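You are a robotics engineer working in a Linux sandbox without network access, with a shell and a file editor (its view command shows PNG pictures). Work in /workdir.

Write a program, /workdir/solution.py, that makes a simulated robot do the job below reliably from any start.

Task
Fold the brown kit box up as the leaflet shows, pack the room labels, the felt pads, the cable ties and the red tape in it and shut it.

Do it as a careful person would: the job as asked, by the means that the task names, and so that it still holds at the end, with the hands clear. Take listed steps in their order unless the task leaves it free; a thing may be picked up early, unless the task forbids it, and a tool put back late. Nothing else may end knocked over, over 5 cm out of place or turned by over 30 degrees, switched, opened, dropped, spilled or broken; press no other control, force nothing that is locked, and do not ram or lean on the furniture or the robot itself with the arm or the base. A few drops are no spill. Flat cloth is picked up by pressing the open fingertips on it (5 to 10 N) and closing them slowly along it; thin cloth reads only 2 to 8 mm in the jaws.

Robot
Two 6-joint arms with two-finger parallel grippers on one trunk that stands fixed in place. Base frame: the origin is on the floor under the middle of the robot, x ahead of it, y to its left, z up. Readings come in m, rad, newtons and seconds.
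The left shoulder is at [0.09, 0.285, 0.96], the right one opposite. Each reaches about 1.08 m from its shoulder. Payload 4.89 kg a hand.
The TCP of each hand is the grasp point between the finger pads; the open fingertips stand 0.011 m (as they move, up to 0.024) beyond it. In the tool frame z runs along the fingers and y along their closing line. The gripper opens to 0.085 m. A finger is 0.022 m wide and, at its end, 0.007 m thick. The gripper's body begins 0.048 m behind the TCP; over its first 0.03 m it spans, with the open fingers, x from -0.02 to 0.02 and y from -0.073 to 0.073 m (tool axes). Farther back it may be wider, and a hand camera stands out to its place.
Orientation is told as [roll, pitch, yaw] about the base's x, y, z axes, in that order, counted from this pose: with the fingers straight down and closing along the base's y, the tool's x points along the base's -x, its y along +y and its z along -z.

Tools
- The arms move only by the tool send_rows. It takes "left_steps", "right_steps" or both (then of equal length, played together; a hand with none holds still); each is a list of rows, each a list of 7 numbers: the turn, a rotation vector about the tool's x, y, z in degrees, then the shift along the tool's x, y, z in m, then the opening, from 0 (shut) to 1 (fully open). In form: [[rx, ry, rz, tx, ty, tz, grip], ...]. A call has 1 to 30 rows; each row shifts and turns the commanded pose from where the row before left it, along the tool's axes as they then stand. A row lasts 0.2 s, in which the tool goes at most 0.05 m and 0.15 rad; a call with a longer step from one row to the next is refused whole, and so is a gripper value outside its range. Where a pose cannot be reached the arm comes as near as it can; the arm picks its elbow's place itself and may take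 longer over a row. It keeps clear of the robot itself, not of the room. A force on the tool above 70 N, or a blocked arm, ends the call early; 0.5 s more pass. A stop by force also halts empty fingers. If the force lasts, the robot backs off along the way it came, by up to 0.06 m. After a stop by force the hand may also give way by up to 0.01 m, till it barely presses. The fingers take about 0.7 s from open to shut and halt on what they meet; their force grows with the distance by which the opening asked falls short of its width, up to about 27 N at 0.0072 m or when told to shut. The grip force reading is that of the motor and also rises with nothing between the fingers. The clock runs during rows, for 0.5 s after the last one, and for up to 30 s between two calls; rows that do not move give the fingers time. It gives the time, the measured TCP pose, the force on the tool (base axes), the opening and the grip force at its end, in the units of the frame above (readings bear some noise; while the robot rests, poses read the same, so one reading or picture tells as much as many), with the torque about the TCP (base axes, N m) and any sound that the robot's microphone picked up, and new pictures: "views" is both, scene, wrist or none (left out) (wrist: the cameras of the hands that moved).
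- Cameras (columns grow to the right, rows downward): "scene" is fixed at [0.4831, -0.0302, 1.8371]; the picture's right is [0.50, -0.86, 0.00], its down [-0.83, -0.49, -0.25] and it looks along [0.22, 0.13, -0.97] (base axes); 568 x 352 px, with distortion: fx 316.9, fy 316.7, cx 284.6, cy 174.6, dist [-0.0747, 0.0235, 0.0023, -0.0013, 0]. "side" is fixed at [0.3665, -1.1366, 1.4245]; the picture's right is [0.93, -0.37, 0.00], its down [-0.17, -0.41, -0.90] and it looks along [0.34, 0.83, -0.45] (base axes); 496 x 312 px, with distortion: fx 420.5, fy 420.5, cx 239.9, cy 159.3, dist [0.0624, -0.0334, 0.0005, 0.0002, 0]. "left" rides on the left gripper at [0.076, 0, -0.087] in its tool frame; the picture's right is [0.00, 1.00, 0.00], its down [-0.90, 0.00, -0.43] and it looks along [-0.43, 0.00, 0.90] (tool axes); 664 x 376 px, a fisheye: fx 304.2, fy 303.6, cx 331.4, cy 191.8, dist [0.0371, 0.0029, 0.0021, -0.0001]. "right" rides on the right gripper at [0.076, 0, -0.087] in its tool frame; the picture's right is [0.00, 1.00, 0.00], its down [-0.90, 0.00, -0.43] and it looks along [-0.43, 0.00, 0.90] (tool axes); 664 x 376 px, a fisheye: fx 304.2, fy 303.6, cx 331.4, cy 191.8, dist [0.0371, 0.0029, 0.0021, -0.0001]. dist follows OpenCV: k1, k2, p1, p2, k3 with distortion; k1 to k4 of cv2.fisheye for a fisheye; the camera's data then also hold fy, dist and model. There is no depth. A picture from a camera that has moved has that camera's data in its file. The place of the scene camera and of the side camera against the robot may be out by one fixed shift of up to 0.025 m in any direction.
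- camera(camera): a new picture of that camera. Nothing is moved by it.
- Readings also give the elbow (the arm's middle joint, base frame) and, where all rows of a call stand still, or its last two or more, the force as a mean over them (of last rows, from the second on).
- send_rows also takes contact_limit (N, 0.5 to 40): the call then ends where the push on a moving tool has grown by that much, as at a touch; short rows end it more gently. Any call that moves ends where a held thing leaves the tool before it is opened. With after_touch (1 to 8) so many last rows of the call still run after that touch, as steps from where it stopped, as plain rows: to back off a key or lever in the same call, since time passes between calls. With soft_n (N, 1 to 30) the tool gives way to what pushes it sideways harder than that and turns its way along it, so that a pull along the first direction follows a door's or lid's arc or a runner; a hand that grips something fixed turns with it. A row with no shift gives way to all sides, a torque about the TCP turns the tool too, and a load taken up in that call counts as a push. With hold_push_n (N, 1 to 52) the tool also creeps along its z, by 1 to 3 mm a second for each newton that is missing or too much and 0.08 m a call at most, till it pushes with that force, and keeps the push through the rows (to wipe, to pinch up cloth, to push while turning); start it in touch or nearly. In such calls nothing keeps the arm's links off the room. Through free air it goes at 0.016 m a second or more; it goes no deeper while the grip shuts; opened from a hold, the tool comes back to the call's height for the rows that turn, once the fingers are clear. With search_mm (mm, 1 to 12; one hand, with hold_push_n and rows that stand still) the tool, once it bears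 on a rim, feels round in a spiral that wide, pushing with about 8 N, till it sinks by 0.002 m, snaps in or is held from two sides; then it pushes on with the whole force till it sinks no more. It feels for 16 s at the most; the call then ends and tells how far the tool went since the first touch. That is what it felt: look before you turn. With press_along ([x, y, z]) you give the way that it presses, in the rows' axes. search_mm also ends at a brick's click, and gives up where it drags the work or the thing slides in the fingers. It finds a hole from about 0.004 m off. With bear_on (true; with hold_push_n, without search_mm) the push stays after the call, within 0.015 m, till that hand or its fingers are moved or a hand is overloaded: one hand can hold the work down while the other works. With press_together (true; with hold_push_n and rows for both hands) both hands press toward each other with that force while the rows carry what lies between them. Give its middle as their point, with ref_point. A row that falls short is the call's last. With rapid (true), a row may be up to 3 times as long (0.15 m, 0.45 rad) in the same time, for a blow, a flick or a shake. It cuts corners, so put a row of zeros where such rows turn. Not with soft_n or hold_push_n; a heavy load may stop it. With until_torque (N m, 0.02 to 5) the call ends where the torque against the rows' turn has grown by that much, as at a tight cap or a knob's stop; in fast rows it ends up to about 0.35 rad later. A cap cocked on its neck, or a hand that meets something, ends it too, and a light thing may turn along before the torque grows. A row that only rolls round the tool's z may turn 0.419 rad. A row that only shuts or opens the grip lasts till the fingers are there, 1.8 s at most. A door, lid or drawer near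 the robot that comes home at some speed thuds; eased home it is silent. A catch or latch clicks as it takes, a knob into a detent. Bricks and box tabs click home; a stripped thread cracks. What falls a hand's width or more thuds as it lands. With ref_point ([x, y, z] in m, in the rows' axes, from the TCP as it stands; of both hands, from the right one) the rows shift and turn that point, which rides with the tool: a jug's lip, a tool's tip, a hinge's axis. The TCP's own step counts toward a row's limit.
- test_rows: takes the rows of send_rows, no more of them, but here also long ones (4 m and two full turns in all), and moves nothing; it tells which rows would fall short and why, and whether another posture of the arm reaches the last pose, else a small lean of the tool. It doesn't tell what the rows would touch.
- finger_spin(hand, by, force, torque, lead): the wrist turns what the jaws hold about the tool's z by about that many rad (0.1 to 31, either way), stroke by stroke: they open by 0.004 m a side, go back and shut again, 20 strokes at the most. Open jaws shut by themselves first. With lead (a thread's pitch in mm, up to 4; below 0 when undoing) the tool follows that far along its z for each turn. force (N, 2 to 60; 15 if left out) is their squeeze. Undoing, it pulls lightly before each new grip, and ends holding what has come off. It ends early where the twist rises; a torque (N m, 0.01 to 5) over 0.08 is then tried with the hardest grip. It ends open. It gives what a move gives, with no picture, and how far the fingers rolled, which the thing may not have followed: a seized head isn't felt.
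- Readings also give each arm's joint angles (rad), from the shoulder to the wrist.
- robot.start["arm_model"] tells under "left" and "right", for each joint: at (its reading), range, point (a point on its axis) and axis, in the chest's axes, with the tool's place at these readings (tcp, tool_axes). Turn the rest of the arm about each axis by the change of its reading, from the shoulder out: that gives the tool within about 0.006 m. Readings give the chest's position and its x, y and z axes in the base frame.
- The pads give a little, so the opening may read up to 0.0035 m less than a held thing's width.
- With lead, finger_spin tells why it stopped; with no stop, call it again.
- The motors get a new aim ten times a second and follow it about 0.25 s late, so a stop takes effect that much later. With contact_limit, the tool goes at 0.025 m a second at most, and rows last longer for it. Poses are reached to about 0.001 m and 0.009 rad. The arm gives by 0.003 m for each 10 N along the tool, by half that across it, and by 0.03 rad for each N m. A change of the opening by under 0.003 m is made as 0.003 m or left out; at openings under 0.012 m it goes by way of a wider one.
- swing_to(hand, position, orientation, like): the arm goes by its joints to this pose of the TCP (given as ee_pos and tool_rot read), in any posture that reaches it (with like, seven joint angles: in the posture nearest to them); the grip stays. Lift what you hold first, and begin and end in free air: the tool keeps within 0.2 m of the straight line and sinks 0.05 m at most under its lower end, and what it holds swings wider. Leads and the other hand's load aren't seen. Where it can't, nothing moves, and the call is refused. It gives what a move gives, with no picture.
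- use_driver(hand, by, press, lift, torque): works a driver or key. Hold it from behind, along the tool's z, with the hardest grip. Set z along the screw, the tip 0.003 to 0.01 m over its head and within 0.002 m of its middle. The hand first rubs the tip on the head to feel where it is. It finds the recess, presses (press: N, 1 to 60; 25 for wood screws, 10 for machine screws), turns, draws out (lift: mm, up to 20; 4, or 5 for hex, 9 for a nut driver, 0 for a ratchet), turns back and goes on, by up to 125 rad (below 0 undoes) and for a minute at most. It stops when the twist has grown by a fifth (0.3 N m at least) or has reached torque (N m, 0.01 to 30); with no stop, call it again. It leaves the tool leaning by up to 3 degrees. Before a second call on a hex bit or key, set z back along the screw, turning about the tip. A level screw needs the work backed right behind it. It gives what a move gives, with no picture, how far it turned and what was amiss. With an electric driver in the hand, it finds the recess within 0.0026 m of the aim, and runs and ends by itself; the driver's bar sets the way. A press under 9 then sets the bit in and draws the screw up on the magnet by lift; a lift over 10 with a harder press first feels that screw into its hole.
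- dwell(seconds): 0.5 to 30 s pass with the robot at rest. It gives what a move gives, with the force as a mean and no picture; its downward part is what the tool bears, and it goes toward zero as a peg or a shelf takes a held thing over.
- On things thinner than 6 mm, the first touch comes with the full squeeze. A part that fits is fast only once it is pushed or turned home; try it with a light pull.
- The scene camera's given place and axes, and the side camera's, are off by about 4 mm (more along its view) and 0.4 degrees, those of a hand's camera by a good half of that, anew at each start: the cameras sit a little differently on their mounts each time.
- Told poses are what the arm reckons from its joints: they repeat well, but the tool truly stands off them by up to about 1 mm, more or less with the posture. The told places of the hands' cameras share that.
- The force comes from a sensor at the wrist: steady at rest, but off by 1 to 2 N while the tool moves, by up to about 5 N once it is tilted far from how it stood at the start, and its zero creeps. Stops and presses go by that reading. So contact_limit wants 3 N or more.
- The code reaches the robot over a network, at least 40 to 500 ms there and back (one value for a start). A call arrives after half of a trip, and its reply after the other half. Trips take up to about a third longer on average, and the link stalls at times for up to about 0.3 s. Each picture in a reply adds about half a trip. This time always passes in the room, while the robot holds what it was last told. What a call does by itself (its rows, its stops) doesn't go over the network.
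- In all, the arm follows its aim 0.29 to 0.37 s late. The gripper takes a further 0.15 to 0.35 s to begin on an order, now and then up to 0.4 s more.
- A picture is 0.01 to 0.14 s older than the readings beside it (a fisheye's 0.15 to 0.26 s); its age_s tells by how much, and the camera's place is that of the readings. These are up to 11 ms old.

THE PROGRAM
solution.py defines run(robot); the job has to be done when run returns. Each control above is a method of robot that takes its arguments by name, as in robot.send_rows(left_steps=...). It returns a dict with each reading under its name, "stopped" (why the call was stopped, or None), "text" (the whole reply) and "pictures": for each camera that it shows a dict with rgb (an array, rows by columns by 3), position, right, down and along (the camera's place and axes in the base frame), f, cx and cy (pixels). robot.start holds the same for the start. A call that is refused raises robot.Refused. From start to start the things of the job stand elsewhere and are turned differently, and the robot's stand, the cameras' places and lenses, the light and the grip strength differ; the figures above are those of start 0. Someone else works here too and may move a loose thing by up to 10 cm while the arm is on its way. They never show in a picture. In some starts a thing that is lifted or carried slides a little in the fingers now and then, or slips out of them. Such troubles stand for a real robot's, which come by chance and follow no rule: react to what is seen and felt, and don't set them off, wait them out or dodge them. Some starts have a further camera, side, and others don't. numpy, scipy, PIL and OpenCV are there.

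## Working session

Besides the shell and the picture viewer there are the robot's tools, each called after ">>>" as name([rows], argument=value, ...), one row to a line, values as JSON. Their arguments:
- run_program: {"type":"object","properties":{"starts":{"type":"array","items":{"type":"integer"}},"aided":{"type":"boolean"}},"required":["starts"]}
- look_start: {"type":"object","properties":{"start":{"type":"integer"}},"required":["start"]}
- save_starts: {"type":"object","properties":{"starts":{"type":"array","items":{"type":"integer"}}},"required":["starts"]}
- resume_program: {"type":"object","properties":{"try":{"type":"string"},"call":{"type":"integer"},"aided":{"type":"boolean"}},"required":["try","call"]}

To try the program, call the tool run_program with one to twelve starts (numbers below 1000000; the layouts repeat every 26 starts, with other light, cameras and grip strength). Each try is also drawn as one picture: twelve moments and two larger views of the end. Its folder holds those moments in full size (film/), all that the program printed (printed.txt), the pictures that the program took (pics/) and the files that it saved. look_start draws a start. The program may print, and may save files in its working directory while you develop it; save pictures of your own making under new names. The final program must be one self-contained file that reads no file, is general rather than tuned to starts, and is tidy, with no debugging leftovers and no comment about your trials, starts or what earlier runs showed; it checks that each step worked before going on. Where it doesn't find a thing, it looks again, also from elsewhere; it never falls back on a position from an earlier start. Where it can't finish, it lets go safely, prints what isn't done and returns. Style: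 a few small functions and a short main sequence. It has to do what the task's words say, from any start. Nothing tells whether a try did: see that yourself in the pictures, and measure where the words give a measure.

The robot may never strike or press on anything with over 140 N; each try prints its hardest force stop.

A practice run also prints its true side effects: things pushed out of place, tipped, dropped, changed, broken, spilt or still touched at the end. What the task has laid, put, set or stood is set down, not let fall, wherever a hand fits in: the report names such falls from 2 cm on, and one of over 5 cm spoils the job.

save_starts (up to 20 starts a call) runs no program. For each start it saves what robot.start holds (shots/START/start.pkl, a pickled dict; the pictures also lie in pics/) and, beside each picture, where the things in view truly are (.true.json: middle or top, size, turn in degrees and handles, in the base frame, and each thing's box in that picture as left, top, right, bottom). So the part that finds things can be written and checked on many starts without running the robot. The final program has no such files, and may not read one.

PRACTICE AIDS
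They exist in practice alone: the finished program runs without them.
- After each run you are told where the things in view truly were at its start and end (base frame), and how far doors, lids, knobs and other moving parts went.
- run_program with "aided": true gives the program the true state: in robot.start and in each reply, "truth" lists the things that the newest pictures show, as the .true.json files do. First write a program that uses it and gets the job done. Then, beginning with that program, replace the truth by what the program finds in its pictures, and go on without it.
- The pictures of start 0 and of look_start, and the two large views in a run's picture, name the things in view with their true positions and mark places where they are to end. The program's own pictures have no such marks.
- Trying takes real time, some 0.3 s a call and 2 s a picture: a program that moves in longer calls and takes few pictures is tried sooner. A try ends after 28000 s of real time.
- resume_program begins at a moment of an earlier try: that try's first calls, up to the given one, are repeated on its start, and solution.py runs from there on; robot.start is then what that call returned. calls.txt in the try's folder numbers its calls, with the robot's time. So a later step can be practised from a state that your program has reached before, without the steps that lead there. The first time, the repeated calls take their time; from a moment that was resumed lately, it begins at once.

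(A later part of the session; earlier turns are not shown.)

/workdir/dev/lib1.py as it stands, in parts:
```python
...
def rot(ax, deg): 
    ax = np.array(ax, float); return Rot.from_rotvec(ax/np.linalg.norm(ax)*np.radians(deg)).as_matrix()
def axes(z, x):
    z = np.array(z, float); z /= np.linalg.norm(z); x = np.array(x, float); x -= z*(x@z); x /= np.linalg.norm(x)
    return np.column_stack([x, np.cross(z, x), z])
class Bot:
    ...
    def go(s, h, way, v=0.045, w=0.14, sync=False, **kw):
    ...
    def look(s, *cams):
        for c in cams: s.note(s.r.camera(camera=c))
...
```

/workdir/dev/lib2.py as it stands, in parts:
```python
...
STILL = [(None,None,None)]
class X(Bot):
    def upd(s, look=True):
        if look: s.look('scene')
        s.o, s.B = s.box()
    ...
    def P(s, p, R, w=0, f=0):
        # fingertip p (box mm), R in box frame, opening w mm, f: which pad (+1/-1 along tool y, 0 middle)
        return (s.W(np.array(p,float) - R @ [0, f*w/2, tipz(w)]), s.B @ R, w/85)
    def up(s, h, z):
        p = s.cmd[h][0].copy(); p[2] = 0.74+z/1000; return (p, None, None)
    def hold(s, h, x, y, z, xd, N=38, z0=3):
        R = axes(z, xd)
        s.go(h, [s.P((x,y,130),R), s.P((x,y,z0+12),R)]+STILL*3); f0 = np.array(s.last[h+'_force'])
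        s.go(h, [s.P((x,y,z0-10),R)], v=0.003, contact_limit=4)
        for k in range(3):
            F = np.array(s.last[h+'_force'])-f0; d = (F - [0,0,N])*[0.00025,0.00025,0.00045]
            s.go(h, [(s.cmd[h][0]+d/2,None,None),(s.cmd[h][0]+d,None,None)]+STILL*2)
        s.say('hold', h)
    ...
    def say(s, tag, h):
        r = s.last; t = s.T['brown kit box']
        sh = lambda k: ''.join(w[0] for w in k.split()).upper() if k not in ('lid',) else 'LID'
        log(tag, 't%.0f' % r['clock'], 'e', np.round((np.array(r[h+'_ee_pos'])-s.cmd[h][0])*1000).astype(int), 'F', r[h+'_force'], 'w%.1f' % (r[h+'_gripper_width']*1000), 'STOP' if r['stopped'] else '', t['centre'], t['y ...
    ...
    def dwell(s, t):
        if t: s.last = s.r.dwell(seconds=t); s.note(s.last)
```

View /workdir/view/a.png

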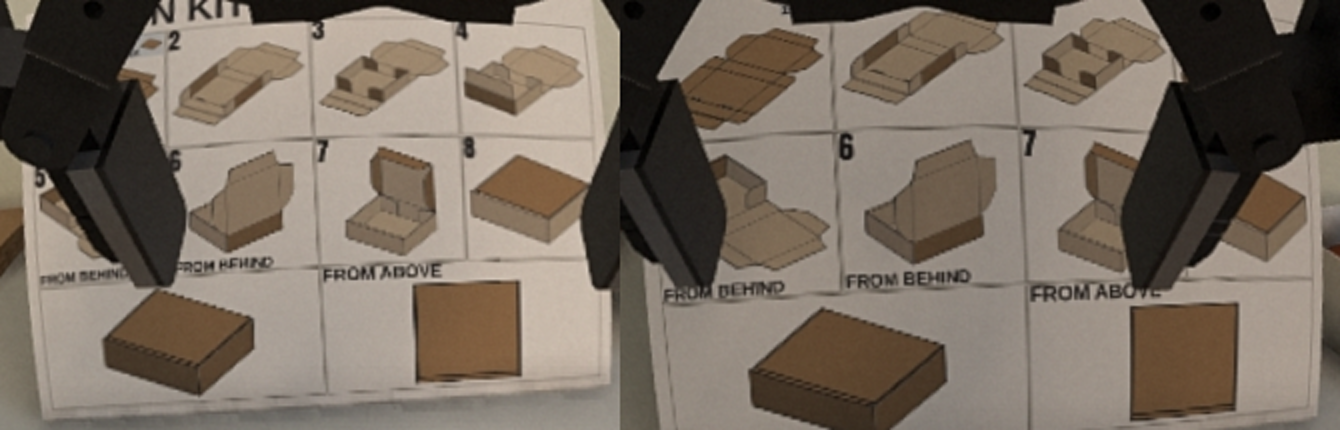

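```bash
cd /workdir; cat > dev/e12.py <<'E'
def cs(a): return np.array([0, np.cos(np.radians(a)), np.sin(np.radians(a))])
def run(robot):
    b = X(robot); b.upd()
    b.hide=('right front ear','left front ear','front wall','wall top','inner wall','right side','left side')
    b.go('left', [b.up('left',150)])
    b.hold('left', 0, -40, [0,0.42,-1], [0,-1,0], N=20); b.upd()
    V = axes([0,0,-1],[1,0,0]); H = np.array([0,86.5,1.5])
    def carry(a, w=0):
        t = a+5; R = rot([1,0,0], t) @ V
        return b.P(H+218*cs(a)+17*cs(90+t), R, w)
    b.go('right', [b.P((0,300,110),V,50), b.P((0,300,19),V,50)]+STILL*2+[b.P((0,303,19),V,0)]+STILL*5); b.say('pinch','right')
    for a in (20,42):
        b.go('right', [carry(x) for x in np.linspace(a-15,a,4)]+STILL*2); b.say('carry','right')
    b.dwell(5)
    b.go('right', [carry(x) for x in (35,25,18)]+[carry(18,60)]+STILL*3+[b.P((0,250,200),V,60)]); b.say('free','right')
    b.go('left', [(b.cmd['left'][0]+[0,0,0.03],None,None), b.up('left',110)], sync=True)
    S = axes([0,0.3,-1],[0,-1,0])
    b.go('left', [b.P((0,-110,100),S,70), b.P((0,-110,30),S,70), b.P((0,-100,25),S,70)]+STILL*2, views='both'); b.say('stop','left')
    Q = axes(-cs(45), [0,1,0]); up = cs(135)
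    def tip(bw, lid, s): return b.P(H+55*cs(bw)+s*cs(bw+lid)-1.5*cs(bw+lid+90)-11*up, Q, 40)
    def wedge(bw, lid): return b.P(H+55*cs(bw)+163*cs(bw+lid)-13*up-22*cs(45), Q, 40)
    b.go('right', [b.P((0,340,150),Q,40), b.P((0,330,35),Q,40), wedge(10,0)]+STILL*2); b.say('under','right')
    for bw, lid in ((18,2),(25,6),(33,12)):
        b.go('right', [wedge(bw,lid)]+STILL*2); b.say('wedge %d %d'%(bw,lid),'right')
    b.look('side')
    for bw, lid, s in ((42,18,135),(52,24,125),(62,30,115),(72,35,105),(82,40,100),(90,45,100),(90,55,100),(90,62,100),(90,70,100),(90,77,100),(90,84,100),(90,88,100),(90,91,100),(90,94,100)):
        b.go('right', [tip(bw,lid,s)]+STILL*2, v=0.015); b.say('tip %d %d'%(bw,lid),'right')
    b.look('side')
    b.go('right', [tip(90,80,100)]+STILL*2+[b.P((0,150,200),Q,40)], v=0.02); b.say('free','right')
    b.dwell(10); b.look('side', 'scene', 'left'); b.say('end','right')
E
cat dev/lib1.py dev/lib2.py dev/e12.py > solution.py
```

```text
(no output)
```

>>> resume_program(try="031_start14", call=146, aided=true)

```text
start 14: the program ran to its end; ended at 451 s after 27 calls; force stops 1, the hardest at 79 N; side effects: sundries box front is still touched; sundries box back is still touched; picture: runs/033_start14/film.png
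truly, at the start (base frame, m): brown kit box middle [0.792, -0.118, 0.741], turned 177.0 degrees; room labels middle [0.895, 0.31, 0.753], turned -87.0 degrees; brown kit box inside top [0.791, -0.12, 0.743], turned 177.0 degrees; felt pads middle [0.828, 0.255, 0.754], turned -95.0 degrees; cable ties middle [0.7, 0.295, 0.753], turned -88.0 degrees; red tape middle [0.767, 0.32, 0.753], turned -90.0 degrees; brown kit box right back ear middle [0.662, -0.224, 0.741], turned to 0.0 degrees (shut 90.0, open 0.0); brown kit box right side middle [0.668, -0.112, 0.741], turned to 0.0 degrees (shut 90.0, open 0.0); brown kit box right lid wing middle [0.666, -0.339, 0.741], turned to 0.0 degrees (shut 90.0, open 0.0); brown kit box right front ear middle [0.674, 0.001, 0.741], turned to -0.0 degrees (shut 90.0, open 0.0); goods tray middle [0.8, 0.285, 0.746], turned -90.0 degrees
truly, at the end (base frame, m): brown kit box middle [0.741, -0.053, 0.794], turned 179.0 degrees; room labels middle [0.895, 0.31, 0.753], turned -87.0 degrees; brown kit box inside top [0.741, -0.053, 0.796], turned 179.0 degrees; felt pads middle [0.828, 0.255, 0.754], turned -95.0 degrees; cable ties middle [0.7, 0.295, 0.753], turned -88.0 degrees; red tape middle [0.767, 0.32, 0.753], turned -90.0 degrees; brown kit box wall top middle [0.742, 0.046, 0.787], turned to 85.7 degrees (shut 90.0, open 0.0); brown kit box back wall middle [0.74, -0.104, 0.869], turned to 91.2 degrees (shut 90.0, open 0.0); brown kit box front wall middle [0.742, 0.033, 0.763], turned to 90.5 degrees (shut 90.0, open 0.0); brown kit box inner wall middle [0.742, 0.027, 0.768], turned to 93.5 degrees (shut 90.0, open 0.0); brown kit box right back ear middle [0.67, -0.091, 0.861], turned to 112.0 degrees (shut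 90.0, open 0.0); brown kit box left back ear middle [0.81, -0.093, 0.861], turned to 112.0 degrees (shut 90.0, open 0.0); brown kit box lid middle [0.741, -0.034, 0.953], turned to 1.1 degrees (shut 90.0, open 0.0); brown kit box right lid wing middle [0.65, -0.014, 0.941], turned to 93.0 degrees (shut 90.0, open 0.0); brown kit box left side middle [0.838, -0.037, 0.816], turned to 89.0 degrees (shut 90.0, open 0.0); brown kit box right side middle [0.644, -0.034, 0.816], turned to 89.0 degrees (shut 90.0, open 0.0)
truly, parts that move: brown kit box right back ear turns from 90 (shut) to 0 (open) degrees: 0 at the start, 0 to 152.6 on the way, 112 at the end; brown kit box right side turns from 90 (shut) to 0 (open) degrees: 0 at the start, 0 to 89.4 on the way, 89 at the end; brown kit box right lid wing turns from 90 (shut) to 0 (open) degrees: 0 at the start, 0 to 93.1 on the way, 93 at the end; brown kit box right front ear turns from 90 (shut) to 0 (open) degrees: -0 at the start, -0 to 90.9 on the way, 90.8 at the end; brown kit box lid flap turns from 90 (shut) to 0 (open) degrees: 101.7 at the start, 90.4 to 101.7 on the way, 95.9 at the end; brown kit box back wall turns from 90 (shut) to 0 (open) degrees: -0 at the start, -0 to 92.2 on the way, 91.2 at the end; brown kit box lid turns from 90 (shut) to 0 (open) degrees: 0 at the start, -1.2 to 10.3 on the way, 1.1 at the end; brown kit box left back ear turns from 90 (shut) to 0 (open) degrees: 85.2 at the start, 85.2 to 152.4 on the way, 112 at the end
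```

```bash
cd /workdir; dev/lg 260
```

```text
runs/033_start14
hold t408 e [ 2  0 10] F [-0.4, -0.7, 17.9] w0.0  [0.736, -0.057, 0.741] 178.0 0 LF=102 RBE=86 LBE=85 RLW=93 LLW=93 
pinch t412 e [-1 -1  0] F [1.2, -2.0, -0.2] w2.8  [0.736, -0.057, 0.741] 178.0 0 LF=90 RBE=86 LBE=85 RLW=93 LLW=93 
carry t414 e [-1  1  1] F [0.9, 2.7, -2.5] w3.2  [0.736, -0.058, 0.741] 178.0 0 LF=93 LID=8 RBE=86 LBE=85 RLW=93 LLW=93 
carry t416 e [0 0 0] F [2.2, 1.2, -2.5] w3.2  [0.736, -0.058, 0.742] 178.0 0 LF=92 LID=10 RBE=86 LBE=85 RLW=93 LLW=93 
free t424 e [0 0 0] F [1.4, -0.4, 0.3] w59.8  [0.736, -0.058, 0.741] 178.0 0 LF=96 BW=11 LID=10 RBE=86 LBE=85 RLW=93 LLW=93 
stop t428 e [0 1 0] F [0.7, 0.2, -0.6] w70.3  [0.736, -0.057, 0.741] 178.0 0 LF=96 BW=11 LID=-1 RBE=86 LBE=85 RLW=93 LLW=93 
under t433 e [-1  1  1] F [0.5, 0.3, -0.4] w39.9  [0.736, -0.057, 0.741] 178.0 0 LF=96 BW=11 LID=-1 RBE=86 LBE=85 RLW=93 LLW=93 
wedge 18 2 t435 e [-1  1  1] F [0.7, 1.0, -0.9] w39.9  [0.736, -0.056, 0.742] 178.0 0 LF=96 BW=11 LID=1 RBE=86 LBE=85 RLW=93 LLW=93 
wedge 25 6 t436 e [-1  1  1] F [0.8, 0.5, -0.8] w39.9  [0.736, -0.056, 0.745] 178.0 2 LF=96 BW=11 LID=4 RBE=86 LBE=85 RLW=93 LLW=93 
wedge 33 12 t438 e [-1  1  1] F [0.5, 0.1, -0.8] w39.9  [0.735, -0.058, 0.754] 178.0 8 LF=96 BW=11 LID=5 RBE=86 LBE=85 RLW=93 LLW=93 
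tip 42 18 t440 e [-1  1  1] F [0.9, 0.5, -0.8] w39.9  [0.735, -0.061, 0.769] 178.0 19 LF=96 BW=11 LID=4 RBE=86 LBE=85 RLW=93 LLW=93 
tip 52 24 t442 e [0 1 1] F [0.4, -0.3, -0.8] w39.9  [0.735, -0.064, 0.78] 178.0 26 LF=96 BW=25 LID=4 RBE=86 LBE=85 RLW=93 LLW=93 
tip 62 30 t444 e [0 1 1] F [0.7, 0.0, -0.4] w39.9  [0.735, -0.067, 0.795] 177.0 38 LF=96 BW=24 LID=3 RBE=86 LBE=86 RLW=93 LLW=93 
tip 72 35 t445 e [-1  0  2] F [1.3, -3.1, 1.8] w40.3  [0.735, -0.066, 0.791] 178.0 35 LF=96 BW=60 RBE=88 LBE=88 RLW=93 LLW=93 
tip 82 40 t447 e [ 0 -2  5] F [-0.6, -7.1, 7.4] w40.3  [0.736, -0.063, 0.791] 178.0 35 LF=96 BW=90 LID=1 RBE=91 LBE=91 RLW=93 LLW=93 
tip 90 45 t450 e [  2 -14  21] F [-5.6, -36.1, 40.7] w44.1  [0.739, -0.055, 0.794] 179.0 38 LF=96 BW=92 LID=1 RBE=153 LBE=152 RLW=93 LLW=93 
!! stopped in row 3 (right hand): the force on the tool passed its limit  ['stops so far: 1, the hardest at 79 N']
173 450.7 s send_rows
```

```bash
cd /workdir; cat > dev/e12.py <<'E'
def cs(a): return np.array([0, np.cos(np.radians(a)), np.sin(np.radians(a))])
def run(robot):
    b = X(robot); b.upd()
    b.hide=('right front ear','left front ear','front wall','wall top','inner wall','right side','left side')
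    b.go('left', [b.up('left',150)])
    V = axes([0,0,-1],[1,0,0]); H = np.array([0,86.5,1.5])
    b.go('left', [b.P((0,-83,110),V,40), b.P((0,-83,25),V,40)]+STILL*2+[b.P((0,-83,25),V,0)]+STILL*5); b.say('fw','left')
    def carry(a, w=0):
        t = a+8; R = rot([1,0,0], t) @ V
        return b.P(H+218*cs(a)+17*cs(90+t), R, w)
    b.go('right', [b.P((0,300,110),V,50), b.P((0,300,19),V,50)]+STILL*2+[b.P((0,303,19),V,0)]+STILL*5); b.say('pinch','right')
    for a in (20,38):
        b.go('right', [carry(x) for x in np.linspace(a-15,a,4)]+STILL*2); b.say('carry','right')
    b.dwell(5)
    b.go('right', [carry(x) for x in (30,22,14)]+[carry(14,60)]+STILL*3+[b.P((0,250,200),V,60)]); b.say('free','right')
    Q = axes(-cs(45), [0,1,0]); up = cs(135)
    def tip(bw, lid, s): return b.P(H+55*cs(bw)+s*cs(bw+lid)-1.5*cs(bw+lid+90)-11*up, Q, 40)
    def wedge(bw, lid): return b.P(H+55*cs(bw)+163*cs(bw+lid)-13*up-22*cs(45), Q, 40)
    b.go('right', [b.P((0,340,150),Q,40), b.P((0,330,25),Q,40), wedge(10,0)]+STILL*2, views='both'); b.say('under','right')
    for bw, lid in ((18,2),(25,6),(33,12)):
        b.go('right', [wedge(bw,lid)]+STILL*2); b.say('wedge %d %d'%(bw,lid),'right')
    b.look('side')
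    for bw, lid, s in ((42,18,135),(52,24,125),(62,30,115),(72,35,105),(82,40,100),(90,42,100)):
        b.go('right', [tip(bw,lid,s)]+STILL*2, v=0.015); b.say('tip %d %d'%(bw,lid),'right')
    b.look('side'); b.dwell(8); b.say('dwell','right')
    S = axes([0,0.3,-1],[0,-1,0])
    b.go('left', [b.P((0,-83,25),V,30)]+STILL*3+[b.P((0,-83,70),V,30), b.P((0,-130,80),V,30), b.P((0,-130,70),S,70), b.P((0,-130,30),S,70)]); b.say('out','left')
    b.go('left', [b.P((0,-100,25),S,70)]+STILL*2, views='both', v=0.01); b.say('stop','left')
    for bw, lid, s in ((90,50,100),(90,56,100),(90,62,100),(90,70,100),(90,77,100),(90,84,100),(90,88,100),(90,91,100),(90,94,100)):
        b.go('right', [tip(bw,lid,s)]+STILL*2, v=0.015); b.say('tip %d %d'%(bw,lid),'right')
        if np.linalg.norm(b.last['right_force']) > 25: break
    b.look('side')
    b.go('right', [tip(90,80,100)]+STILL*2+[b.P((0,150,200),Q,40)], v=0.02); b.say('free','right')
    b.dwell(10); b.look('side', 'scene', 'left'); b.say('end','right')
E
cat dev/lib1.py dev/lib2.py dev/e12.py > solution.py
```

```text
(no output)
```

>>> resume_program(try="031_start14", call=146, aided=true)

```text
start 14: the program ran to its end; ended at 484 s after 38 calls; force stops 0; side effects: none; picture: runs/034_start14/film.png
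truly, at the start (base frame, m): brown kit box middle [0.792, -0.118, 0.741], turned 177.0 degrees; room labels middle [0.895, 0.31, 0.753], turned -87.0 degrees; brown kit box inside top [0.791, -0.12, 0.743], turned 177.0 degrees; felt pads middle [0.828, 0.255, 0.754], turned -95.0 degrees; cable ties middle [0.7, 0.295, 0.753], turned -88.0 degrees; red tape middle [0.767, 0.32, 0.753], turned -90.0 degrees; brown kit box right back ear middle [0.662, -0.224, 0.741], turned to 0.0 degrees (shut 90.0, open 0.0); brown kit box right side middle [0.668, -0.112, 0.741], turned to 0.0 degrees (shut 90.0, open 0.0); brown kit box right lid wing middle [0.666, -0.339, 0.741], turned to 0.0 degrees (shut 90.0, open 0.0); brown kit box right front ear middle [0.674, 0.001, 0.741], turned to -0.0 degrees (shut 90.0, open 0.0); goods tray middle [0.8, 0.285, 0.746], turned -90.0 degrees
truly, at the end (base frame, m): brown kit box middle [0.736, -0.057, 0.741], turned 178.0 degrees; room labels middle [0.895, 0.31, 0.753], turned -87.0 degrees; brown kit box inside top [0.736, -0.059, 0.743], turned 178.0 degrees; felt pads middle [0.828, 0.255, 0.754], turned -95.0 degrees; cable ties middle [0.7, 0.295, 0.753], turned -88.0 degrees; red tape middle [0.767, 0.32, 0.753], turned -90.0 degrees; brown kit box front wall middle [0.739, 0.03, 0.769], turned to 89.5 degrees (shut 90.0, open 0.0); brown kit box wall top middle [0.739, 0.026, 0.797], turned to 87.8 degrees (shut 90.0, open 0.0); brown kit box inner wall middle [0.739, 0.023, 0.77], turned to 91.4 degrees (shut 90.0, open 0.0); brown kit box left front ear middle [0.806, 0.024, 0.769], turned to 89.6 degrees (shut 90.0, open 0.0); brown kit box right front ear middle [0.671, 0.029, 0.769], turned to 89.6 degrees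 (shut 90.0, open 0.0); brown kit box left side middle [0.833, -0.06, 0.769], turned to 89.3 degrees (shut 90.0, open 0.0); brown kit box right side middle [0.639, -0.054, 0.769], turned to 89.3 degrees (shut 90.0, open 0.0); brown kit box left back ear middle [0.8, -0.145, 0.769], turned to 85.0 degrees (shut 90.0, open 0.0); brown kit box right back ear middle [0.665, -0.14, 0.769], turned to 86.1 degrees (shut 90.0, open 0.0); brown kit box lid middle [0.728, -0.279, 0.758], turned to -1.2 degrees (shut 90.0, open 0.0)
truly, parts that move: brown kit box right back ear turns from 90 (shut) to 0 (open) degrees: 0 at the start, 0 to 86.3 on the way, 86.1 at the end; brown kit box right side turns from 90 (shut) to 0 (open) degrees: 0 at the start, 0 to 89.4 on the way, 89.3 at the end; brown kit box right lid wing turns from 90 (shut) to 0 (open) degrees: 0 at the start, 0 to 93.1 on the way, 93 at the end; brown kit box right front ear turns from 90 (shut) to 0 (open) degrees: -0 at the start, -0 to 89.9 on the way, 89.6 at the end; brown kit box lid flap turns from 90 (shut) to 0 (open) degrees: 101.7 at the start, 90.1 to 132.9 on the way, 101.8 at the end; brown kit box back wall turns from 90 (shut) to 0 (open) degrees: -0 at the start, -0 to 7.7 on the way, 7.5 at the end; brown kit box lid turns from 90 (shut) to 0 (open) degrees: 0 at the start, -3.5 to 13.2 on the way, -1.2 at the end; brown kit box left back ear turns from 90 (shut) to 0 (open) degrees: 85.2 at the start, 85 to 85.2 on the way, 85 at the end
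```

```bash
cd /workdir; dev/lg 260
```

```text
runs/034_start14
fw t404 e [1 0 1] F [-0.2, -0.1, -0.4] w9.5  [0.736, -0.057, 0.742] 178.0 0 LF=102 RBE=86 LBE=85 RLW=93 LLW=93 
pinch t407 e [0 0 1] F [0.6, -2.1, 0.6] w2.8  [0.736, -0.057, 0.742] 178.0 0 LF=90 RBE=86 LBE=85 RLW=93 LLW=93 
carry t410 e [0 0 0] F [1.9, -0.5, 0.2] w2.8  [0.736, -0.057, 0.743] 178.0 1 LF=97 LID=9 RBE=86 LBE=85 RLW=93 LLW=93 
carry t412 e [-1  0  1] F [2.4, -1.1, -0.4] w2.8  [0.736, -0.057, 0.743] 178.0 1 LF=96 LID=13 RBE=86 LBE=85 RLW=93 LLW=93 
free t421 e [-1  0  0] F [0.6, 0.0, -0.4] w59.8  [0.736, -0.057, 0.742] 178.0 0 LF=98 BW=7 LID=12 RBE=86 LBE=85 RLW=93 LLW=93 
under t426 e [-1  0  1] F [0.6, -1.3, -0.1] w39.9  [0.736, -0.056, 0.742] 178.0 0 LF=133 BW=7 LID=-4 RBE=86 LBE=85 RLW=93 LLW=93 
wedge 18 2 t427 e [-1  0  1] F [0.3, -0.1, -0.1] w39.9  [0.736, -0.057, 0.742] 178.0 0 LF=121 BW=7 LID=-2 RBE=86 LBE=85 RLW=93 LLW=93 
wedge 25 6 t428 e [-1  1  1] F [0.4, 0.6, -0.5] w39.9  [0.736, -0.057, 0.742] 178.0 0 LF=102 BW=7 LID=-1 RBE=86 LBE=85 RLW=93 LLW=93 
wedge 33 12 t430 e [-1  0  1] F [1.1, 0.6, -0.5] w39.9  [0.736, -0.057, 0.742] 178.0 0 LF=102 BW=7 LID=-1 RBE=86 LBE=85 RLW=93 LLW=93 
tip 42 18 t432 e [-1  1  2] F [1.1, 0.3, -0.4] w39.9  [0.736, -0.057, 0.742] 178.0 0 LF=102 BW=7 LID=-1 RBE=86 LBE=85 RLW=93 LLW=93 
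tip 52 24 t434 e [-1  0  2] F [0.5, 0.6, -0.7] w39.9  [0.736, -0.057, 0.742] 178.0 0 LF=102 BW=8 LID=-1 RBE=86 LBE=85 RLW=93 LLW=93 
tip 62 30 t436 e [0 0 2] F [1.5, 0.2, 0.2] w39.9  [0.736, -0.057, 0.742] 178.0 0 LF=102 BW=8 LID=-1 RBE=86 LBE=85 RLW=93 LLW=93 
tip 72 35 t437 e [-1  0  1] F [0.7, 0.6, 0.1] w39.9  [0.736, -0.057, 0.742] 178.0 0 LF=102 BW=8 LID=-1 RBE=86 LBE=85 RLW=93 LLW=93 
tip 82 40 t439 e [-1  0  1] F [0.5, 0.9, -0.4] w39.9  [0.736, -0.057, 0.742] 178.0 0 LF=102 BW=8 LID=-1 RBE=86 LBE=85 RLW=93 LLW=93 
tip 90 42 t441 e [-1  0  2] F [0.8, 0.7, 0.0] w39.9  [0.736, -0.057, 0.742] 178.0 0 LF=102 BW=8 LID=-1 RBE=86 LBE=85 RLW=93 LLW=93 
dwell t450 e [-1  0  2] F [0.7, 0.5, -0.1] w39.9  [0.736, -0.057, 0.742] 178.0 0 LF=102 BW=8 LID=-1 RBE=86 LBE=85 RLW=93 LLW=93 
out t455 e [1 0 1] F [0.6, -0.3, -1.0] w70.3  [0.736, -0.057, 0.741] 178.0 0 LF=102 BW=8 LID=-1 RBE=86 LBE=85 RLW=93 LLW=93 
stop t457 e [2 1 0] F [0.3, -0.2, -0.8] w70.3  [0.736, -0.057, 0.741] 178.0 0 LF=102 BW=8 LID=-1 RBE=86 LBE=85 RLW=93 LLW=93 
tip 90 50 t458 e [0 1 2] F [0.8, 0.8, -0.8] w39.9  [0.736, -0.057, 0.741] 178.0 0 LF=102 BW=8 LID=-1 RBE=86 LBE=85 RLW=93 LLW=93 
tip 90 56 t459 e [0 0 2] F [0.4, 0.4, 0.0] w39.9  [0.736, -0.057, 0.741] 178.0 0 LF=102 BW=8 LID=-1 RBE=86 LBE=85 RLW=93 LLW=93 
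tip 90 62 t461 e [0 0 2] F [0.8, 0.3, -0.2] w39.9  [0.736, -0.057, 0.741] 178.0 0 LF=102 BW=8 LID=-1 RBE=86 LBE=85 RLW=93 LLW=93 
tip 90 70 t462 e [0 0 1] F [1.3, 0.9, -0.4] w39.9  [0.736, -0.057, 0.741] 178.0 0 LF=102 BW=8 LID=-1 RBE=86 LBE=85 RLW=93 LLW=93 
tip 90 77 t464 e [0 0 2] F [0.6, 0.4, -0.1] w39.9  [0.736, -0.057, 0.741] 178.0 0 LF=102 BW=8 LID=-1 RBE=86 LBE=85 RLW=93 LLW=93 
tip 90 84 t465 e [0 0 2] F [0.6, 0.4, -0.7] w39.9  [0.736, -0.057, 0.741] 178.0 0 LF=102 BW=8 LID=-1 RBE=86 LBE=85 RLW=93 LLW=93 
tip 90 88 t466 e [0 0 2] F [1.2, 0.9, 0.2] w39.9  [0.736, -0.057, 0.741] 178.0 0 LF=102 BW=8 LID=-1 RBE=86 LBE=85 RLW=93 LLW=93 
tip 90 91 t468 e [0 0 2] F [0.9, 0.7, -0.1] w39.9  [0.736, -0.057, 0.741] 178.0 0 LF=102 BW=8 LID=-1 RBE=86 LBE=85 RLW=93 LLW=93 
tip 90 94 t469 e [0 0 2] F [0.9, 0.5, -0.3] w39.9  [0.736, -0.057, 0.741] 178.0 0 LF=102 BW=8 LID=-1 RBE=86 LBE=85 RLW=93 LLW=93 
free t473 e [-1  0  1] F [1.3, 1.0, -0.5] w39.9  [0.736, -0.057, 0.741] 178.0 0 LF=102 BW=8 LID=-1 RBE=86 LBE=85 RLW=93 LLW=93 
end t484 e [-1  0  1] F [1.2, 0.4, -0.3] w39.9  [0.736, -0.057, 0.741] 178.0 0 LF=102 BW=8 LID=-1 RBE=86 LBE=85 RLW=93 LLW=93 
184 484.1 s camera
```

```bash
cd /workdir; grep -n -E "42[0-9]\." runs/034_start14/calls.txt; cat > dev/e12.py <<'E'
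def cs(a): return np.array([0, np.cos(np.radians(a)), np.sin(np.radians(a))])
def run(robot):
    b = X(robot); b.grip['left']=0; b.upd()
    b.hide=('right front ear','left front ear','front wall','wall top','inner wall','right side','left side')
    V = axes([0,0,-1],[1,0,0]); H = np.array([0,86.5,1.5])
    Q = axes(-cs(45), [1,0,0]); f = np.sign(Q[1,1])
    def tip(bw, lid, s): return b.P(H+55*cs(bw)+s*cs(bw+lid)-2.5*cs(bw+lid+90), Q, 85, f)
    def wedge(bw, lid): return b.P(H+55*cs(bw)+163*cs(bw+lid)-2*cs(135)-22*cs(45), Q, 85, f)
    b.go('right', [b.P((0,340,150),Q,85,f), b.P((0,320,7),Q,85,f), b.P((0,290,7),Q,85,f)]+STILL*2, views='both', v=0.03); b.say('under','right')
    for bw, lid in ((12,0),(18,2),(25,6),(33,12)):
        b.go('right', [wedge(bw,lid)]+STILL*2); b.say('wedge %d %d'%(bw,lid),'right')
    for bw, lid, s in ((42,18,135),(52,24,125),(62,30,115),(72,35,105),(82,40,100),(90,42,100)):
        b.go('right', [tip(bw,lid,s)]+STILL*2, v=0.015); b.say('tip %d %d'%(bw,lid),'right')
    b.look('side'); b.dwell(8); b.say('dwell','right')
    S = axes([0,0.3,-1],[0,-1,0])
    b.go('left', [b.P((0,-83,25),V,30)]+STILL*3+[b.P((0,-83,70),V,30), b.P((0,-130,80),V,30), b.P((0,-130,70),S,70), b.P((0,-130,30),S,70)]); b.say('out','left')
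    b.go('left', [b.P((0,-100,25),S,70)]+STILL*2, views='both', v=0.01); b.say('stop','left')
    for bw, lid, s in ((90,50,100),(90,56,100),(90,62,100),(90,70,100),(90,77,100),(90,84,100),(90,88,100),(90,91,100),(90,94,100)):
        b.go('right', [tip(bw,lid,s)]+STILL*2, v=0.015); b.say('tip %d %d'%(bw,lid),'right')
        if np.linalg.norm(b.last['right_force']) > 25: break
    b.look('side')
    b.go('right', [tip(90,80,100)]+STILL*2+[b.P((0,150,200),Q,85)], v=0.02); b.say('free','right')
    b.dwell(10); b.look('side', 'scene', 'left'); b.say('end','right')
E
cat dev/lib1.py dev/lib2.py dev/e12.py > solution.py
```

```text
154:154 420.9 s send_rows
155:155 425.5 s send_rows
156:156 427.1 s send_rows
157:157 428.4 s send_rows
```

>>> resume_program(try="034_start14", call=154, aided=true)

```text
start 14: the program ran to its end; ended at 484 s after 30 calls; force stops 0; side effects: sundries box front is still touched; picture: runs/035_start14/film.png
truly, at the start (base frame, m): brown kit box middle [0.792, -0.118, 0.741], turned 177.0 degrees; room labels middle [0.895, 0.31, 0.753], turned -87.0 degrees; brown kit box inside top [0.791, -0.12, 0.743], turned 177.0 degrees; felt pads middle [0.828, 0.255, 0.754], turned -95.0 degrees; cable ties middle [0.7, 0.295, 0.753], turned -88.0 degrees; red tape middle [0.767, 0.32, 0.753], turned -90.0 degrees; brown kit box right back ear middle [0.662, -0.224, 0.741], turned to 0.0 degrees (shut 90.0, open 0.0); brown kit box right side middle [0.668, -0.112, 0.741], turned to 0.0 degrees (shut 90.0, open 0.0); brown kit box right lid wing middle [0.666, -0.339, 0.741], turned to 0.0 degrees (shut 90.0, open 0.0); brown kit box right front ear middle [0.674, 0.001, 0.741], turned to -0.0 degrees (shut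 90.0, open 0.0); goods tray middle [0.8, 0.285, 0.746], turned -90.0 degrees
truly, at the end (base frame, m): brown kit box middle [0.74, -0.048, 0.741], turned 178.0 degrees; room labels middle [0.895, 0.31, 0.753], turned -87.0 degrees; brown kit box inside top [0.74, -0.049, 0.743], turned 178.0 degrees; felt pads middle [0.828, 0.255, 0.754], turned -95.0 degrees; cable ties middle [0.7, 0.295, 0.753], turned -88.0 degrees; red tape middle [0.767, 0.32, 0.753], turned -90.0 degrees; brown kit box wall top middle [0.744, 0.035, 0.797], turned to 87.7 degrees (shut 90.0, open 0.0); brown kit box front wall middle [0.744, 0.038, 0.769], turned to 90.5 degrees (shut 90.0, open 0.0); brown kit box inner wall middle [0.744, 0.031, 0.77], turned to 91.5 degrees (shut 90.0, open 0.0); brown kit box lid flap middle [0.736, -0.15, 0.947], turned to 87.3 degrees (shut 90.0, open 0.0); brown kit box lid middle [0.735, -0.172, 0.864], turned to 40.3 degrees (shut 90.0, open 0.0); brown kit box right lid wing middle [0.645, -0.147, 0.868], turned to 93.0 degrees (shut 90.0, open 0.0); brown kit box left lid wing middle [0.827, -0.155, 0.868], turned to 92.8 degrees (shut 90.0, open 0.0); brown kit box left side middle [0.837, -0.052, 0.769], turned to 89.2 degrees (shut 90.0, open 0.0); brown kit box right side middle [0.644, -0.044, 0.769], turned to 89.2 degrees (shut 90.0, open 0.0); brown kit box back wall middle [0.736, -0.153, 0.762], turned to 48.7 degrees (shut 90.0, open 0.0)
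truly, parts that move: brown kit box right back ear turns from 90 (shut) to 0 (open) degrees: 0 at the start, 0 to 86.3 on the way, 86.2 at the end; brown kit box right side turns from 90 (shut) to 0 (open) degrees: 0 at the start, 0 to 89.4 on the way, 89.2 at the end; brown kit box right lid wing turns from 90 (shut) to 0 (open) degrees: 0 at the start, 0 to 93.1 on the way, 93 at the end; brown kit box right front ear turns from 90 (shut) to 0 (open) degrees: -0 at the start, -0 to 90.9 on the way, 90.9 at the end; brown kit box lid flap turns from 90 (shut) to 0 (open) degrees: 101.7 at the start, 87.3 to 103.7 on the way, 87.3 at the end; brown kit box back wall turns from 90 (shut) to 0 (open) degrees: -0 at the start, -0 to 48.7 on the way, 48.7 at the end; brown kit box lid turns from 90 (shut) to 0 (open) degrees: 0 at the start, -1.5 to 72.9 on the way, 40.3 at the end; brown kit box left back ear turns from 90 (shut) to 0 (open) degrees: 85.2 at the start, 85.1 to 85.2 on the way, 85.1 at the end
```

```bash
cd /workdir; dev/lg 260
```

```text
runs/035_start14
under t425 e [0 2 0] F [0.5, 0.7, -0.1] w85.1  [0.736, -0.057, 0.742] 178.0 0 LF=98 LBE=85 RBE=86 BW=7 RLW=93 LID=-2 LLW=93 
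wedge 12 0 t426 e [-1  1  0] F [0.8, 0.9, -1.1] w85.1  [0.736, -0.057, 0.742] 178.0 0 LF=98 LBE=85 RBE=86 BW=7 RLW=93 LID=1 LLW=93 
wedge 18 2 t428 e [0 1 1] F [0.6, 0.5, -1.0] w85.1  [0.736, -0.057, 0.742] 178.0 0 LF=98 LBE=85 RBE=86 BW=7 RLW=93 LID=4 LLW=93 
wedge 25 6 t429 e [0 1 0] F [0.7, 0.0, -0.8] w85.1  [0.736, -0.057, 0.742] 178.0 0 LF=98 LBE=85 RBE=86 BW=7 RLW=93 LID=8 LLW=93 
wedge 33 12 t430 e [0 1 1] F [-0.2, 0.6, -1.2] w85.1  [0.736, -0.057, 0.744] 178.0 1 LF=98 LBE=85 RBE=86 BW=7 RLW=93 LID=11 LLW=93 
tip 42 18 t432 e [0 0 1] F [-0.1, -0.7, -1.2] w85.1  [0.736, -0.057, 0.743] 178.0 1 LF=98 LBE=85 RBE=86 BW=7 RLW=93 LID=12 LLW=93 
tip 52 24 t434 e [0 0 1] F [-0.1, -0.4, -0.2] w85.1  [0.736, -0.057, 0.742] 178.0 0 LF=98 LBE=85 RBE=86 BW=7 RLW=93 LID=11 LLW=93 
tip 62 30 t436 e [0 0 1] F [0.4, -0.5, 0.3] w85.1  [0.736, -0.057, 0.742] 178.0 0 LF=98 LBE=85 RBE=86 BW=7 RLW=93 LID=10 LLW=93 
tip 72 35 t438 e [0 0 2] F [0.7, -0.3, -0.4] w85.1  [0.736, -0.057, 0.742] 178.0 0 LF=98 LBE=85 RBE=86 BW=7 RLW=93 LID=9 LLW=93 
tip 82 40 t440 e [0 0 2] F [0.6, -0.6, -0.2] w85.1  [0.736, -0.057, 0.742] 178.0 0 LF=98 LBE=85 RBE=86 BW=7 RLW=93 LID=25 LLW=93 
tip 90 42 t441 e [ 1 -1  3] F [0.1, -5.2, 2.0] w85.1  [0.736, -0.055, 0.743] 178.0 1 LF=104 LBE=85 RBE=86 BW=7 RLW=93 LID=38 LLW=93 
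dwell t450 e [ 1 -1  3] F [-0.3, -5.1, 2.2] w85.1  [0.736, -0.055, 0.743] 178.0 1 LF=104 LBE=85 RBE=86 BW=7 RLW=93 LID=38 LLW=93 
out t456 e [ 1  1 20] F [-6.2, 2.0, 40.0] w76.3  [0.737, -0.023, 0.742] 178.0 1 LF=88 LBE=85 RBE=86 BW=7 RLW=93 LID=28 LLW=93 
stop t457 e [ 5  5 20] F [1.4, 12.1, 36.8] w87.1  [0.741, -0.046, 0.741] 178.0 0 LF=88 LBE=85 RBE=86 BW=7 RLW=93 LID=35 LLW=93 
tip 90 50 t460 e [0 1 2] F [-0.5, -0.5, 1.1] w85.1  [0.741, -0.047, 0.741] 178.0 0 LF=88 LBE=85 RBE=86 BW=7 RLW=93 LID=44 LLW=93 
tip 90 56 t461 e [1 0 3] F [0.9, 0.4, 1.0] w85.1  [0.741, -0.047, 0.741] 178.0 0 LF=88 LBE=85 RBE=86 BW=7 RLW=93 LID=50 LLW=93 
tip 90 62 t462 e [1 0 2] F [1.4, 0.0, 0.8] w85.1  [0.741, -0.047, 0.741] 178.0 0 LF=88 LBE=85 RBE=86 BW=7 RLW=93 LID=57 LLW=93 
tip 90 70 t464 e [1 1 2] F [-0.3, 0.1, 0.5] w85.1  [0.741, -0.047, 0.741] 178.0 0 LF=88 LBE=85 RBE=86 BW=7 RLW=93 LID=67 LLW=93 
tip 90 77 t465 e [1 0 3] F [-0.3, -1.7, 3.0] w85.8  [0.741, -0.047, 0.741] 178.0 0 LF=88 LBE=85 RBE=86 BW=7 RLW=93 LID=73 LLW=93 
tip 90 84 t466 e [ 2 -4  8] F [-1.5, -10.8, 11.9] w85.8  [0.741, -0.047, 0.741] 178.0 0 LF=88 LBE=85 RBE=86 BW=7 RLW=93 LID=73 LLW=93 
tip 90 88 t468 e [ 2 -7 10] F [-2.8, -17.5, 17.5] w84.3  [0.741, -0.047, 0.741] 178.0 0 LF=88 LBE=85 RBE=86 BW=7 RLW=93 LID=72 LLW=93 
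tip 90 91 t469 e [ 2 -7 10] F [-3.8, -18.8, 18.8] w82.9  [0.741, -0.047, 0.741] 178.0 0 LF=88 LBE=85 RBE=86 BW=7 RLW=93 LID=72 LLW=93 
free t473 e [0 1 1] F [1.1, 0.8, 0.1] w85.1  [0.741, -0.047, 0.741] 178.0 0 LF=87 LBE=85 RBE=86 BW=7 RLW=93 LID=40 LLW=93 
end t484 e [0 1 0] F [1.1, 0.5, -0.3] w85.1  [0.741, -0.048, 0.741] 178.0 0 LF=87 LBE=85 RBE=86 BW=7 RLW=93 LID=40 LLW=93 
184 484.3 s camera
```

```bash
cd /workdir; cat > dev/e12.py <<'E'
def cs(a): return np.array([0, np.cos(np.radians(a)), np.sin(np.radians(a))])
def run(robot):
    b = X(robot); b.grip['left']=0; b.upd()
    b.hide=('right front ear','left front ear','front wall','wall top','inner wall','right side','left side')
    V = axes([0,0,-1],[1,0,0]); H = np.array([0,86.5,1.5])
    Q = axes(-cs(45), [1,0,0]); f = np.sign(Q[1,1])
    def tip(bw, lid, s): return b.P(H+55*cs(bw)+s*cs(bw+lid)-2.5*cs(bw+lid+90), Q, 85, f)
    def wedge(bw, lid): return b.P(H+55*cs(bw)+163*cs(bw+lid)-2*cs(135)-22*cs(45), Q, 85, f)
    b.go('right', [b.P((0,340,150),Q,85,f), b.P((0,320,7),Q,85,f), b.P((0,290,7),Q,85,f)]+STILL*2, v=0.03); b.say('under','right')
    b.go('right', [wedge(bw,lid) for bw, lid in ((12,0),(20,3),(28,6),(36,9))]+[tip(bw,10,s) for bw,s in ((45,135),(55,125),(65,115),(75,105),(82,100),(90,100))]+[tip(90,15,100)], v=0.03)
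    b.dwell(8); b.say('dwell','right')
    b.go('right', [tip(bw,0,100) for bw in (90,75,60,52)]+STILL, views='both'); b.say('back','right')
    S = axes([0,0.3,-1],[0,-1,0])
    b.go('left', [b.P((0,-83,25),V,30)]+STILL*3+[b.P((0,-83,70),V,30), b.P((0,-130,80),V,30), b.P((0,-130,70),S,70), b.P((0,-130,30),S,70)]); b.say('out','left')
    b.go('left', [b.P((0,-100,25),S,70)]+STILL*2, views='both', v=0.01); b.say('stop','left')
    for bw, lid, s in ((65,5,100),(80,8,100),(90,15,100),(90,30,100),(90,42,100),(90,52,100),(90,62,100),(90,70,100),(90,77,100),(90,84,100),(90,88,100),(90,91,100),(90,94,100)):
        b.go('right', [tip(bw,lid,s)]+STILL*2, v=0.015); b.say('tip %d %d'%(bw,lid),'right')
        if np.linalg.norm(b.last['right_force']) > 15: break
    b.look('side')
    b.go('right', [tip(90,80,100)]+STILL*2+[b.P((0,150,200),Q,85)], v=0.02); b.say('free','right')
    b.dwell(10); b.look('side', 'scene', 'left'); b.say('end','right')
E
cat dev/lib1.py dev/lib2.py dev/e12.py > solution.py
```

```text
(no output)
```

>>> resume_program(try="034_start14", call=154, aided=true)

```text
start 14: the program ran to its end; ended at 481 s after 26 calls; force stops 0; side effects: none; picture: runs/036_start14/film.png
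truly, at the start (base frame, m): brown kit box middle [0.792, -0.118, 0.741], turned 177.0 degrees; room labels middle [0.895, 0.31, 0.753], turned -87.0 degrees; brown kit box inside top [0.791, -0.12, 0.743], turned 177.0 degrees; felt pads middle [0.828, 0.255, 0.754], turned -95.0 degrees; cable ties middle [0.7, 0.295, 0.753], turned -88.0 degrees; red tape middle [0.767, 0.32, 0.753], turned -90.0 degrees; brown kit box right back ear middle [0.662, -0.224, 0.741], turned to 0.0 degrees (shut 90.0, open 0.0); brown kit box right side middle [0.668, -0.112, 0.741], turned to 0.0 degrees (shut 90.0, open 0.0); brown kit box right lid wing middle [0.666, -0.339, 0.741], turned to 0.0 degrees (shut 90.0, open 0.0); brown kit box right front ear middle [0.674, 0.001, 0.741], turned to -0.0 degrees (shut 90.0, open 0.0); goods tray middle [0.8, 0.285, 0.746], turned -90.0 degrees
truly, at the end (base frame, m): brown kit box middle [0.736, -0.056, 0.741], turned 178.0 degrees; room labels middle [0.895, 0.31, 0.753], turned -87.0 degrees; brown kit box inside top [0.736, -0.057, 0.743], turned 178.0 degrees; felt pads middle [0.828, 0.255, 0.754], turned -95.0 degrees; cable ties middle [0.7, 0.295, 0.753], turned -88.0 degrees; red tape middle [0.767, 0.32, 0.753], turned -90.0 degrees; brown kit box front wall middle [0.739, 0.031, 0.769], turned to 89.5 degrees (shut 90.0, open 0.0); brown kit box wall top middle [0.739, 0.028, 0.797], turned to 87.9 degrees (shut 90.0, open 0.0); brown kit box inner wall middle [0.739, 0.024, 0.77], turned to 91.4 degrees (shut 90.0, open 0.0); brown kit box lid middle [0.733, -0.154, 0.863], turned to 53.9 degrees (shut 90.0, open 0.0); brown kit box lid flap middle [0.734, -0.111, 0.932], turned to 98.2 degrees (shut 90.0, open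 0.0); brown kit box right side middle [0.639, -0.052, 0.769], turned to 89.5 degrees (shut 90.0, open 0.0); brown kit box left side middle [0.833, -0.059, 0.769], turned to 89.5 degrees (shut 90.0, open 0.0); brown kit box left lid wing middle [0.824, -0.136, 0.861], turned to 92.7 degrees (shut 90.0, open 0.0); brown kit box right lid wing middle [0.642, -0.129, 0.861], turned to 92.9 degrees (shut 90.0, open 0.0); brown kit box back wall middle [0.732, -0.159, 0.763], turned to 51.7 degrees (shut 90.0, open 0.0)
truly, parts that move: brown kit box right back ear turns from 90 (shut) to 0 (open) degrees: 0 at the start, 0 to 86.2 on the way, 86.2 at the end; brown kit box right side turns from 90 (shut) to 0 (open) degrees: 0 at the start, 0 to 89.5 on the way, 89.5 at the end; brown kit box right lid wing turns from 90 (shut) to 0 (open) degrees: 0 at the start, 0 to 93.1 on the way, 92.9 at the end; brown kit box right front ear turns from 90 (shut) to 0 (open) degrees: -0 at the start, -0 to 89.6 on the way, 89.6 at the end; brown kit box wall top turns from 90 (shut) to 0 (open) degrees: 89.6 at the start, 87.9 to 89.6 on the way, 87.9 at the end; brown kit box inner wall turns from 90 (shut) to 0 (open) degrees: 90.9 at the start, 90.9 to 91.4 on the way, 91.4 at the end; brown kit box front wall turns from 90 (shut) to 0 (open) degrees: 89.7 at the start, 89.5 to 89.9 on the way, 89.5 at the end; brown kit box left side turns from 90 (shut) to 0 (open) degrees: 89.3 at the start, 89.3 to 89.5 on the way, 89.5 at the end
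```

```bash
cd /workdir; dev/lg 260
```

```text
runs/036_start14
under t425 e [-1  1  0] F [0.4, 1.0, 0.1] w85.1  [0.736, -0.057, 0.742] 178.0 0 LF=98 LBE=85 RBE=86 BW=7 LID=-2 RLW=93 LLW=93 
dwell t438 e [0 0 2] F [0.5, -0.6, 0.2] w85.1  [0.736, -0.057, 0.742] 178.0 0 LF=98 LBE=85 RBE=86 BW=7 LID=12 RLW=93 LLW=93 
back t439 e [0 0 2] F [1.5, -1.1, 2.4] w85.1  [0.736, -0.057, 0.742] 178.0 0 LF=98 LBE=85 RBE=86 BW=7 LID=3 RLW=93 LLW=93 
out t444 e [-1  0  1] F [-0.1, -0.1, -0.3] w70.3  [0.736, -0.051, 0.741] 178.0 0 LF=98 LBE=85 RBE=86 BW=51 LID=1 RLW=93 LLW=93 
stop t446 e [0 0 0] F [0.0, 0.8, -0.7] w70.3  [0.736, -0.055, 0.741] 178.0 0 LF=98 LBE=85 RBE=86 BW=52 LID=1 RLW=93 LLW=93 
tip 65 5 t448 e [0 0 1] F [0.8, -1.6, -0.5] w85.1  [0.736, -0.055, 0.743] 178.0 1 LF=98 LBE=85 RBE=86 BW=69 LID=-5 RLW=93 LLW=93 
tip 80 8 t450 e [0 1 1] F [0.4, -0.2, 0.1] w85.1  [0.736, -0.055, 0.742] 178.0 0 LF=98 LBE=85 RBE=86 BW=81 LID=4 RLW=93 LLW=93 
tip 90 15 t452 e [0 1 2] F [0.5, -0.9, 0.2] w85.1  [0.736, -0.055, 0.743] 178.0 1 LF=98 LBE=85 RBE=86 BW=90 LID=11 RLW=93 LLW=93 
tip 90 30 t453 e [0 0 2] F [1.4, -0.8, 0.7] w85.1  [0.736, -0.055, 0.742] 178.0 0 LF=98 LBE=85 RBE=86 BW=90 LID=27 RLW=93 LLW=93 
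tip 90 42 t455 e [1 1 2] F [0.9, -0.8, -0.5] w85.1  [0.736, -0.055, 0.742] 178.0 0 LF=98 LBE=85 RBE=86 BW=90 LID=39 RLW=93 LLW=93 
tip 90 52 t456 e [1 1 3] F [0.7, -1.2, 0.5] w85.1  [0.736, -0.055, 0.742] 178.0 0 LF=98 LBE=85 RBE=86 BW=90 LID=49 RLW=93 LLW=93 
tip 90 62 t458 e [1 1 2] F [0.0, -0.2, 0.6] w85.1  [0.736, -0.055, 0.741] 178.0 0 LF=98 LBE=85 RBE=86 BW=90 LID=60 RLW=93 LLW=93 
tip 90 70 t459 e [1 1 3] F [0.6, 0.5, 0.8] w85.1  [0.736, -0.055, 0.741] 178.0 0 LF=98 LBE=85 RBE=86 BW=90 LID=69 RLW=93 LLW=93 
tip 90 77 t461 e [1 1 3] F [0.4, 0.4, 0.8] w85.1  [0.736, -0.055, 0.741] 178.0 0 LF=98 LBE=85 RBE=86 BW=90 LID=76 RLW=93 LLW=93 
tip 90 84 t462 e [0 1 2] F [1.1, 0.7, 0.7] w85.1  [0.736, -0.055, 0.741] 178.0 0 LF=98 LBE=85 RBE=86 BW=90 LID=84 RLW=93 LLW=93 
tip 90 88 t463 e [1 1 2] F [0.8, 1.2, 1.4] w85.1  [0.736, -0.055, 0.741] 178.0 0 LF=98 LBE=85 RBE=86 BW=90 LID=88 RLW=93 LLW=93 
tip 90 91 t465 e [1 1 3] F [0.7, 0.2, 1.1] w84.7  [0.736, -0.055, 0.741] 178.0 0 LF=98 LBE=85 RBE=86 BW=90 LID=91 RLW=93 LLW=93 
tip 90 94 t466 e [1 1 3] F [1.3, -0.7, 3.2] w86.1  [0.736, -0.055, 0.741] 178.0 0 LF=98 LBE=85 RBE=86 BW=90 LID=92 RLW=93 LLW=93 
free t470 e [0 1 1] F [1.2, 0.9, -0.5] w85.1  [0.736, -0.055, 0.741] 178.0 0 LF=98 LBE=85 RBE=86 BW=52 LID=54 RLW=93 LLW=93 
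end t481 e [0 1 1] F [0.6, 0.8, -0.6] w85.1  [0.736, -0.056, 0.741] 178.0 0 LF=98 LBE=85 RBE=86 BW=52 LID=54 RLW=93 LLW=93 
180 481.2 s camera
```

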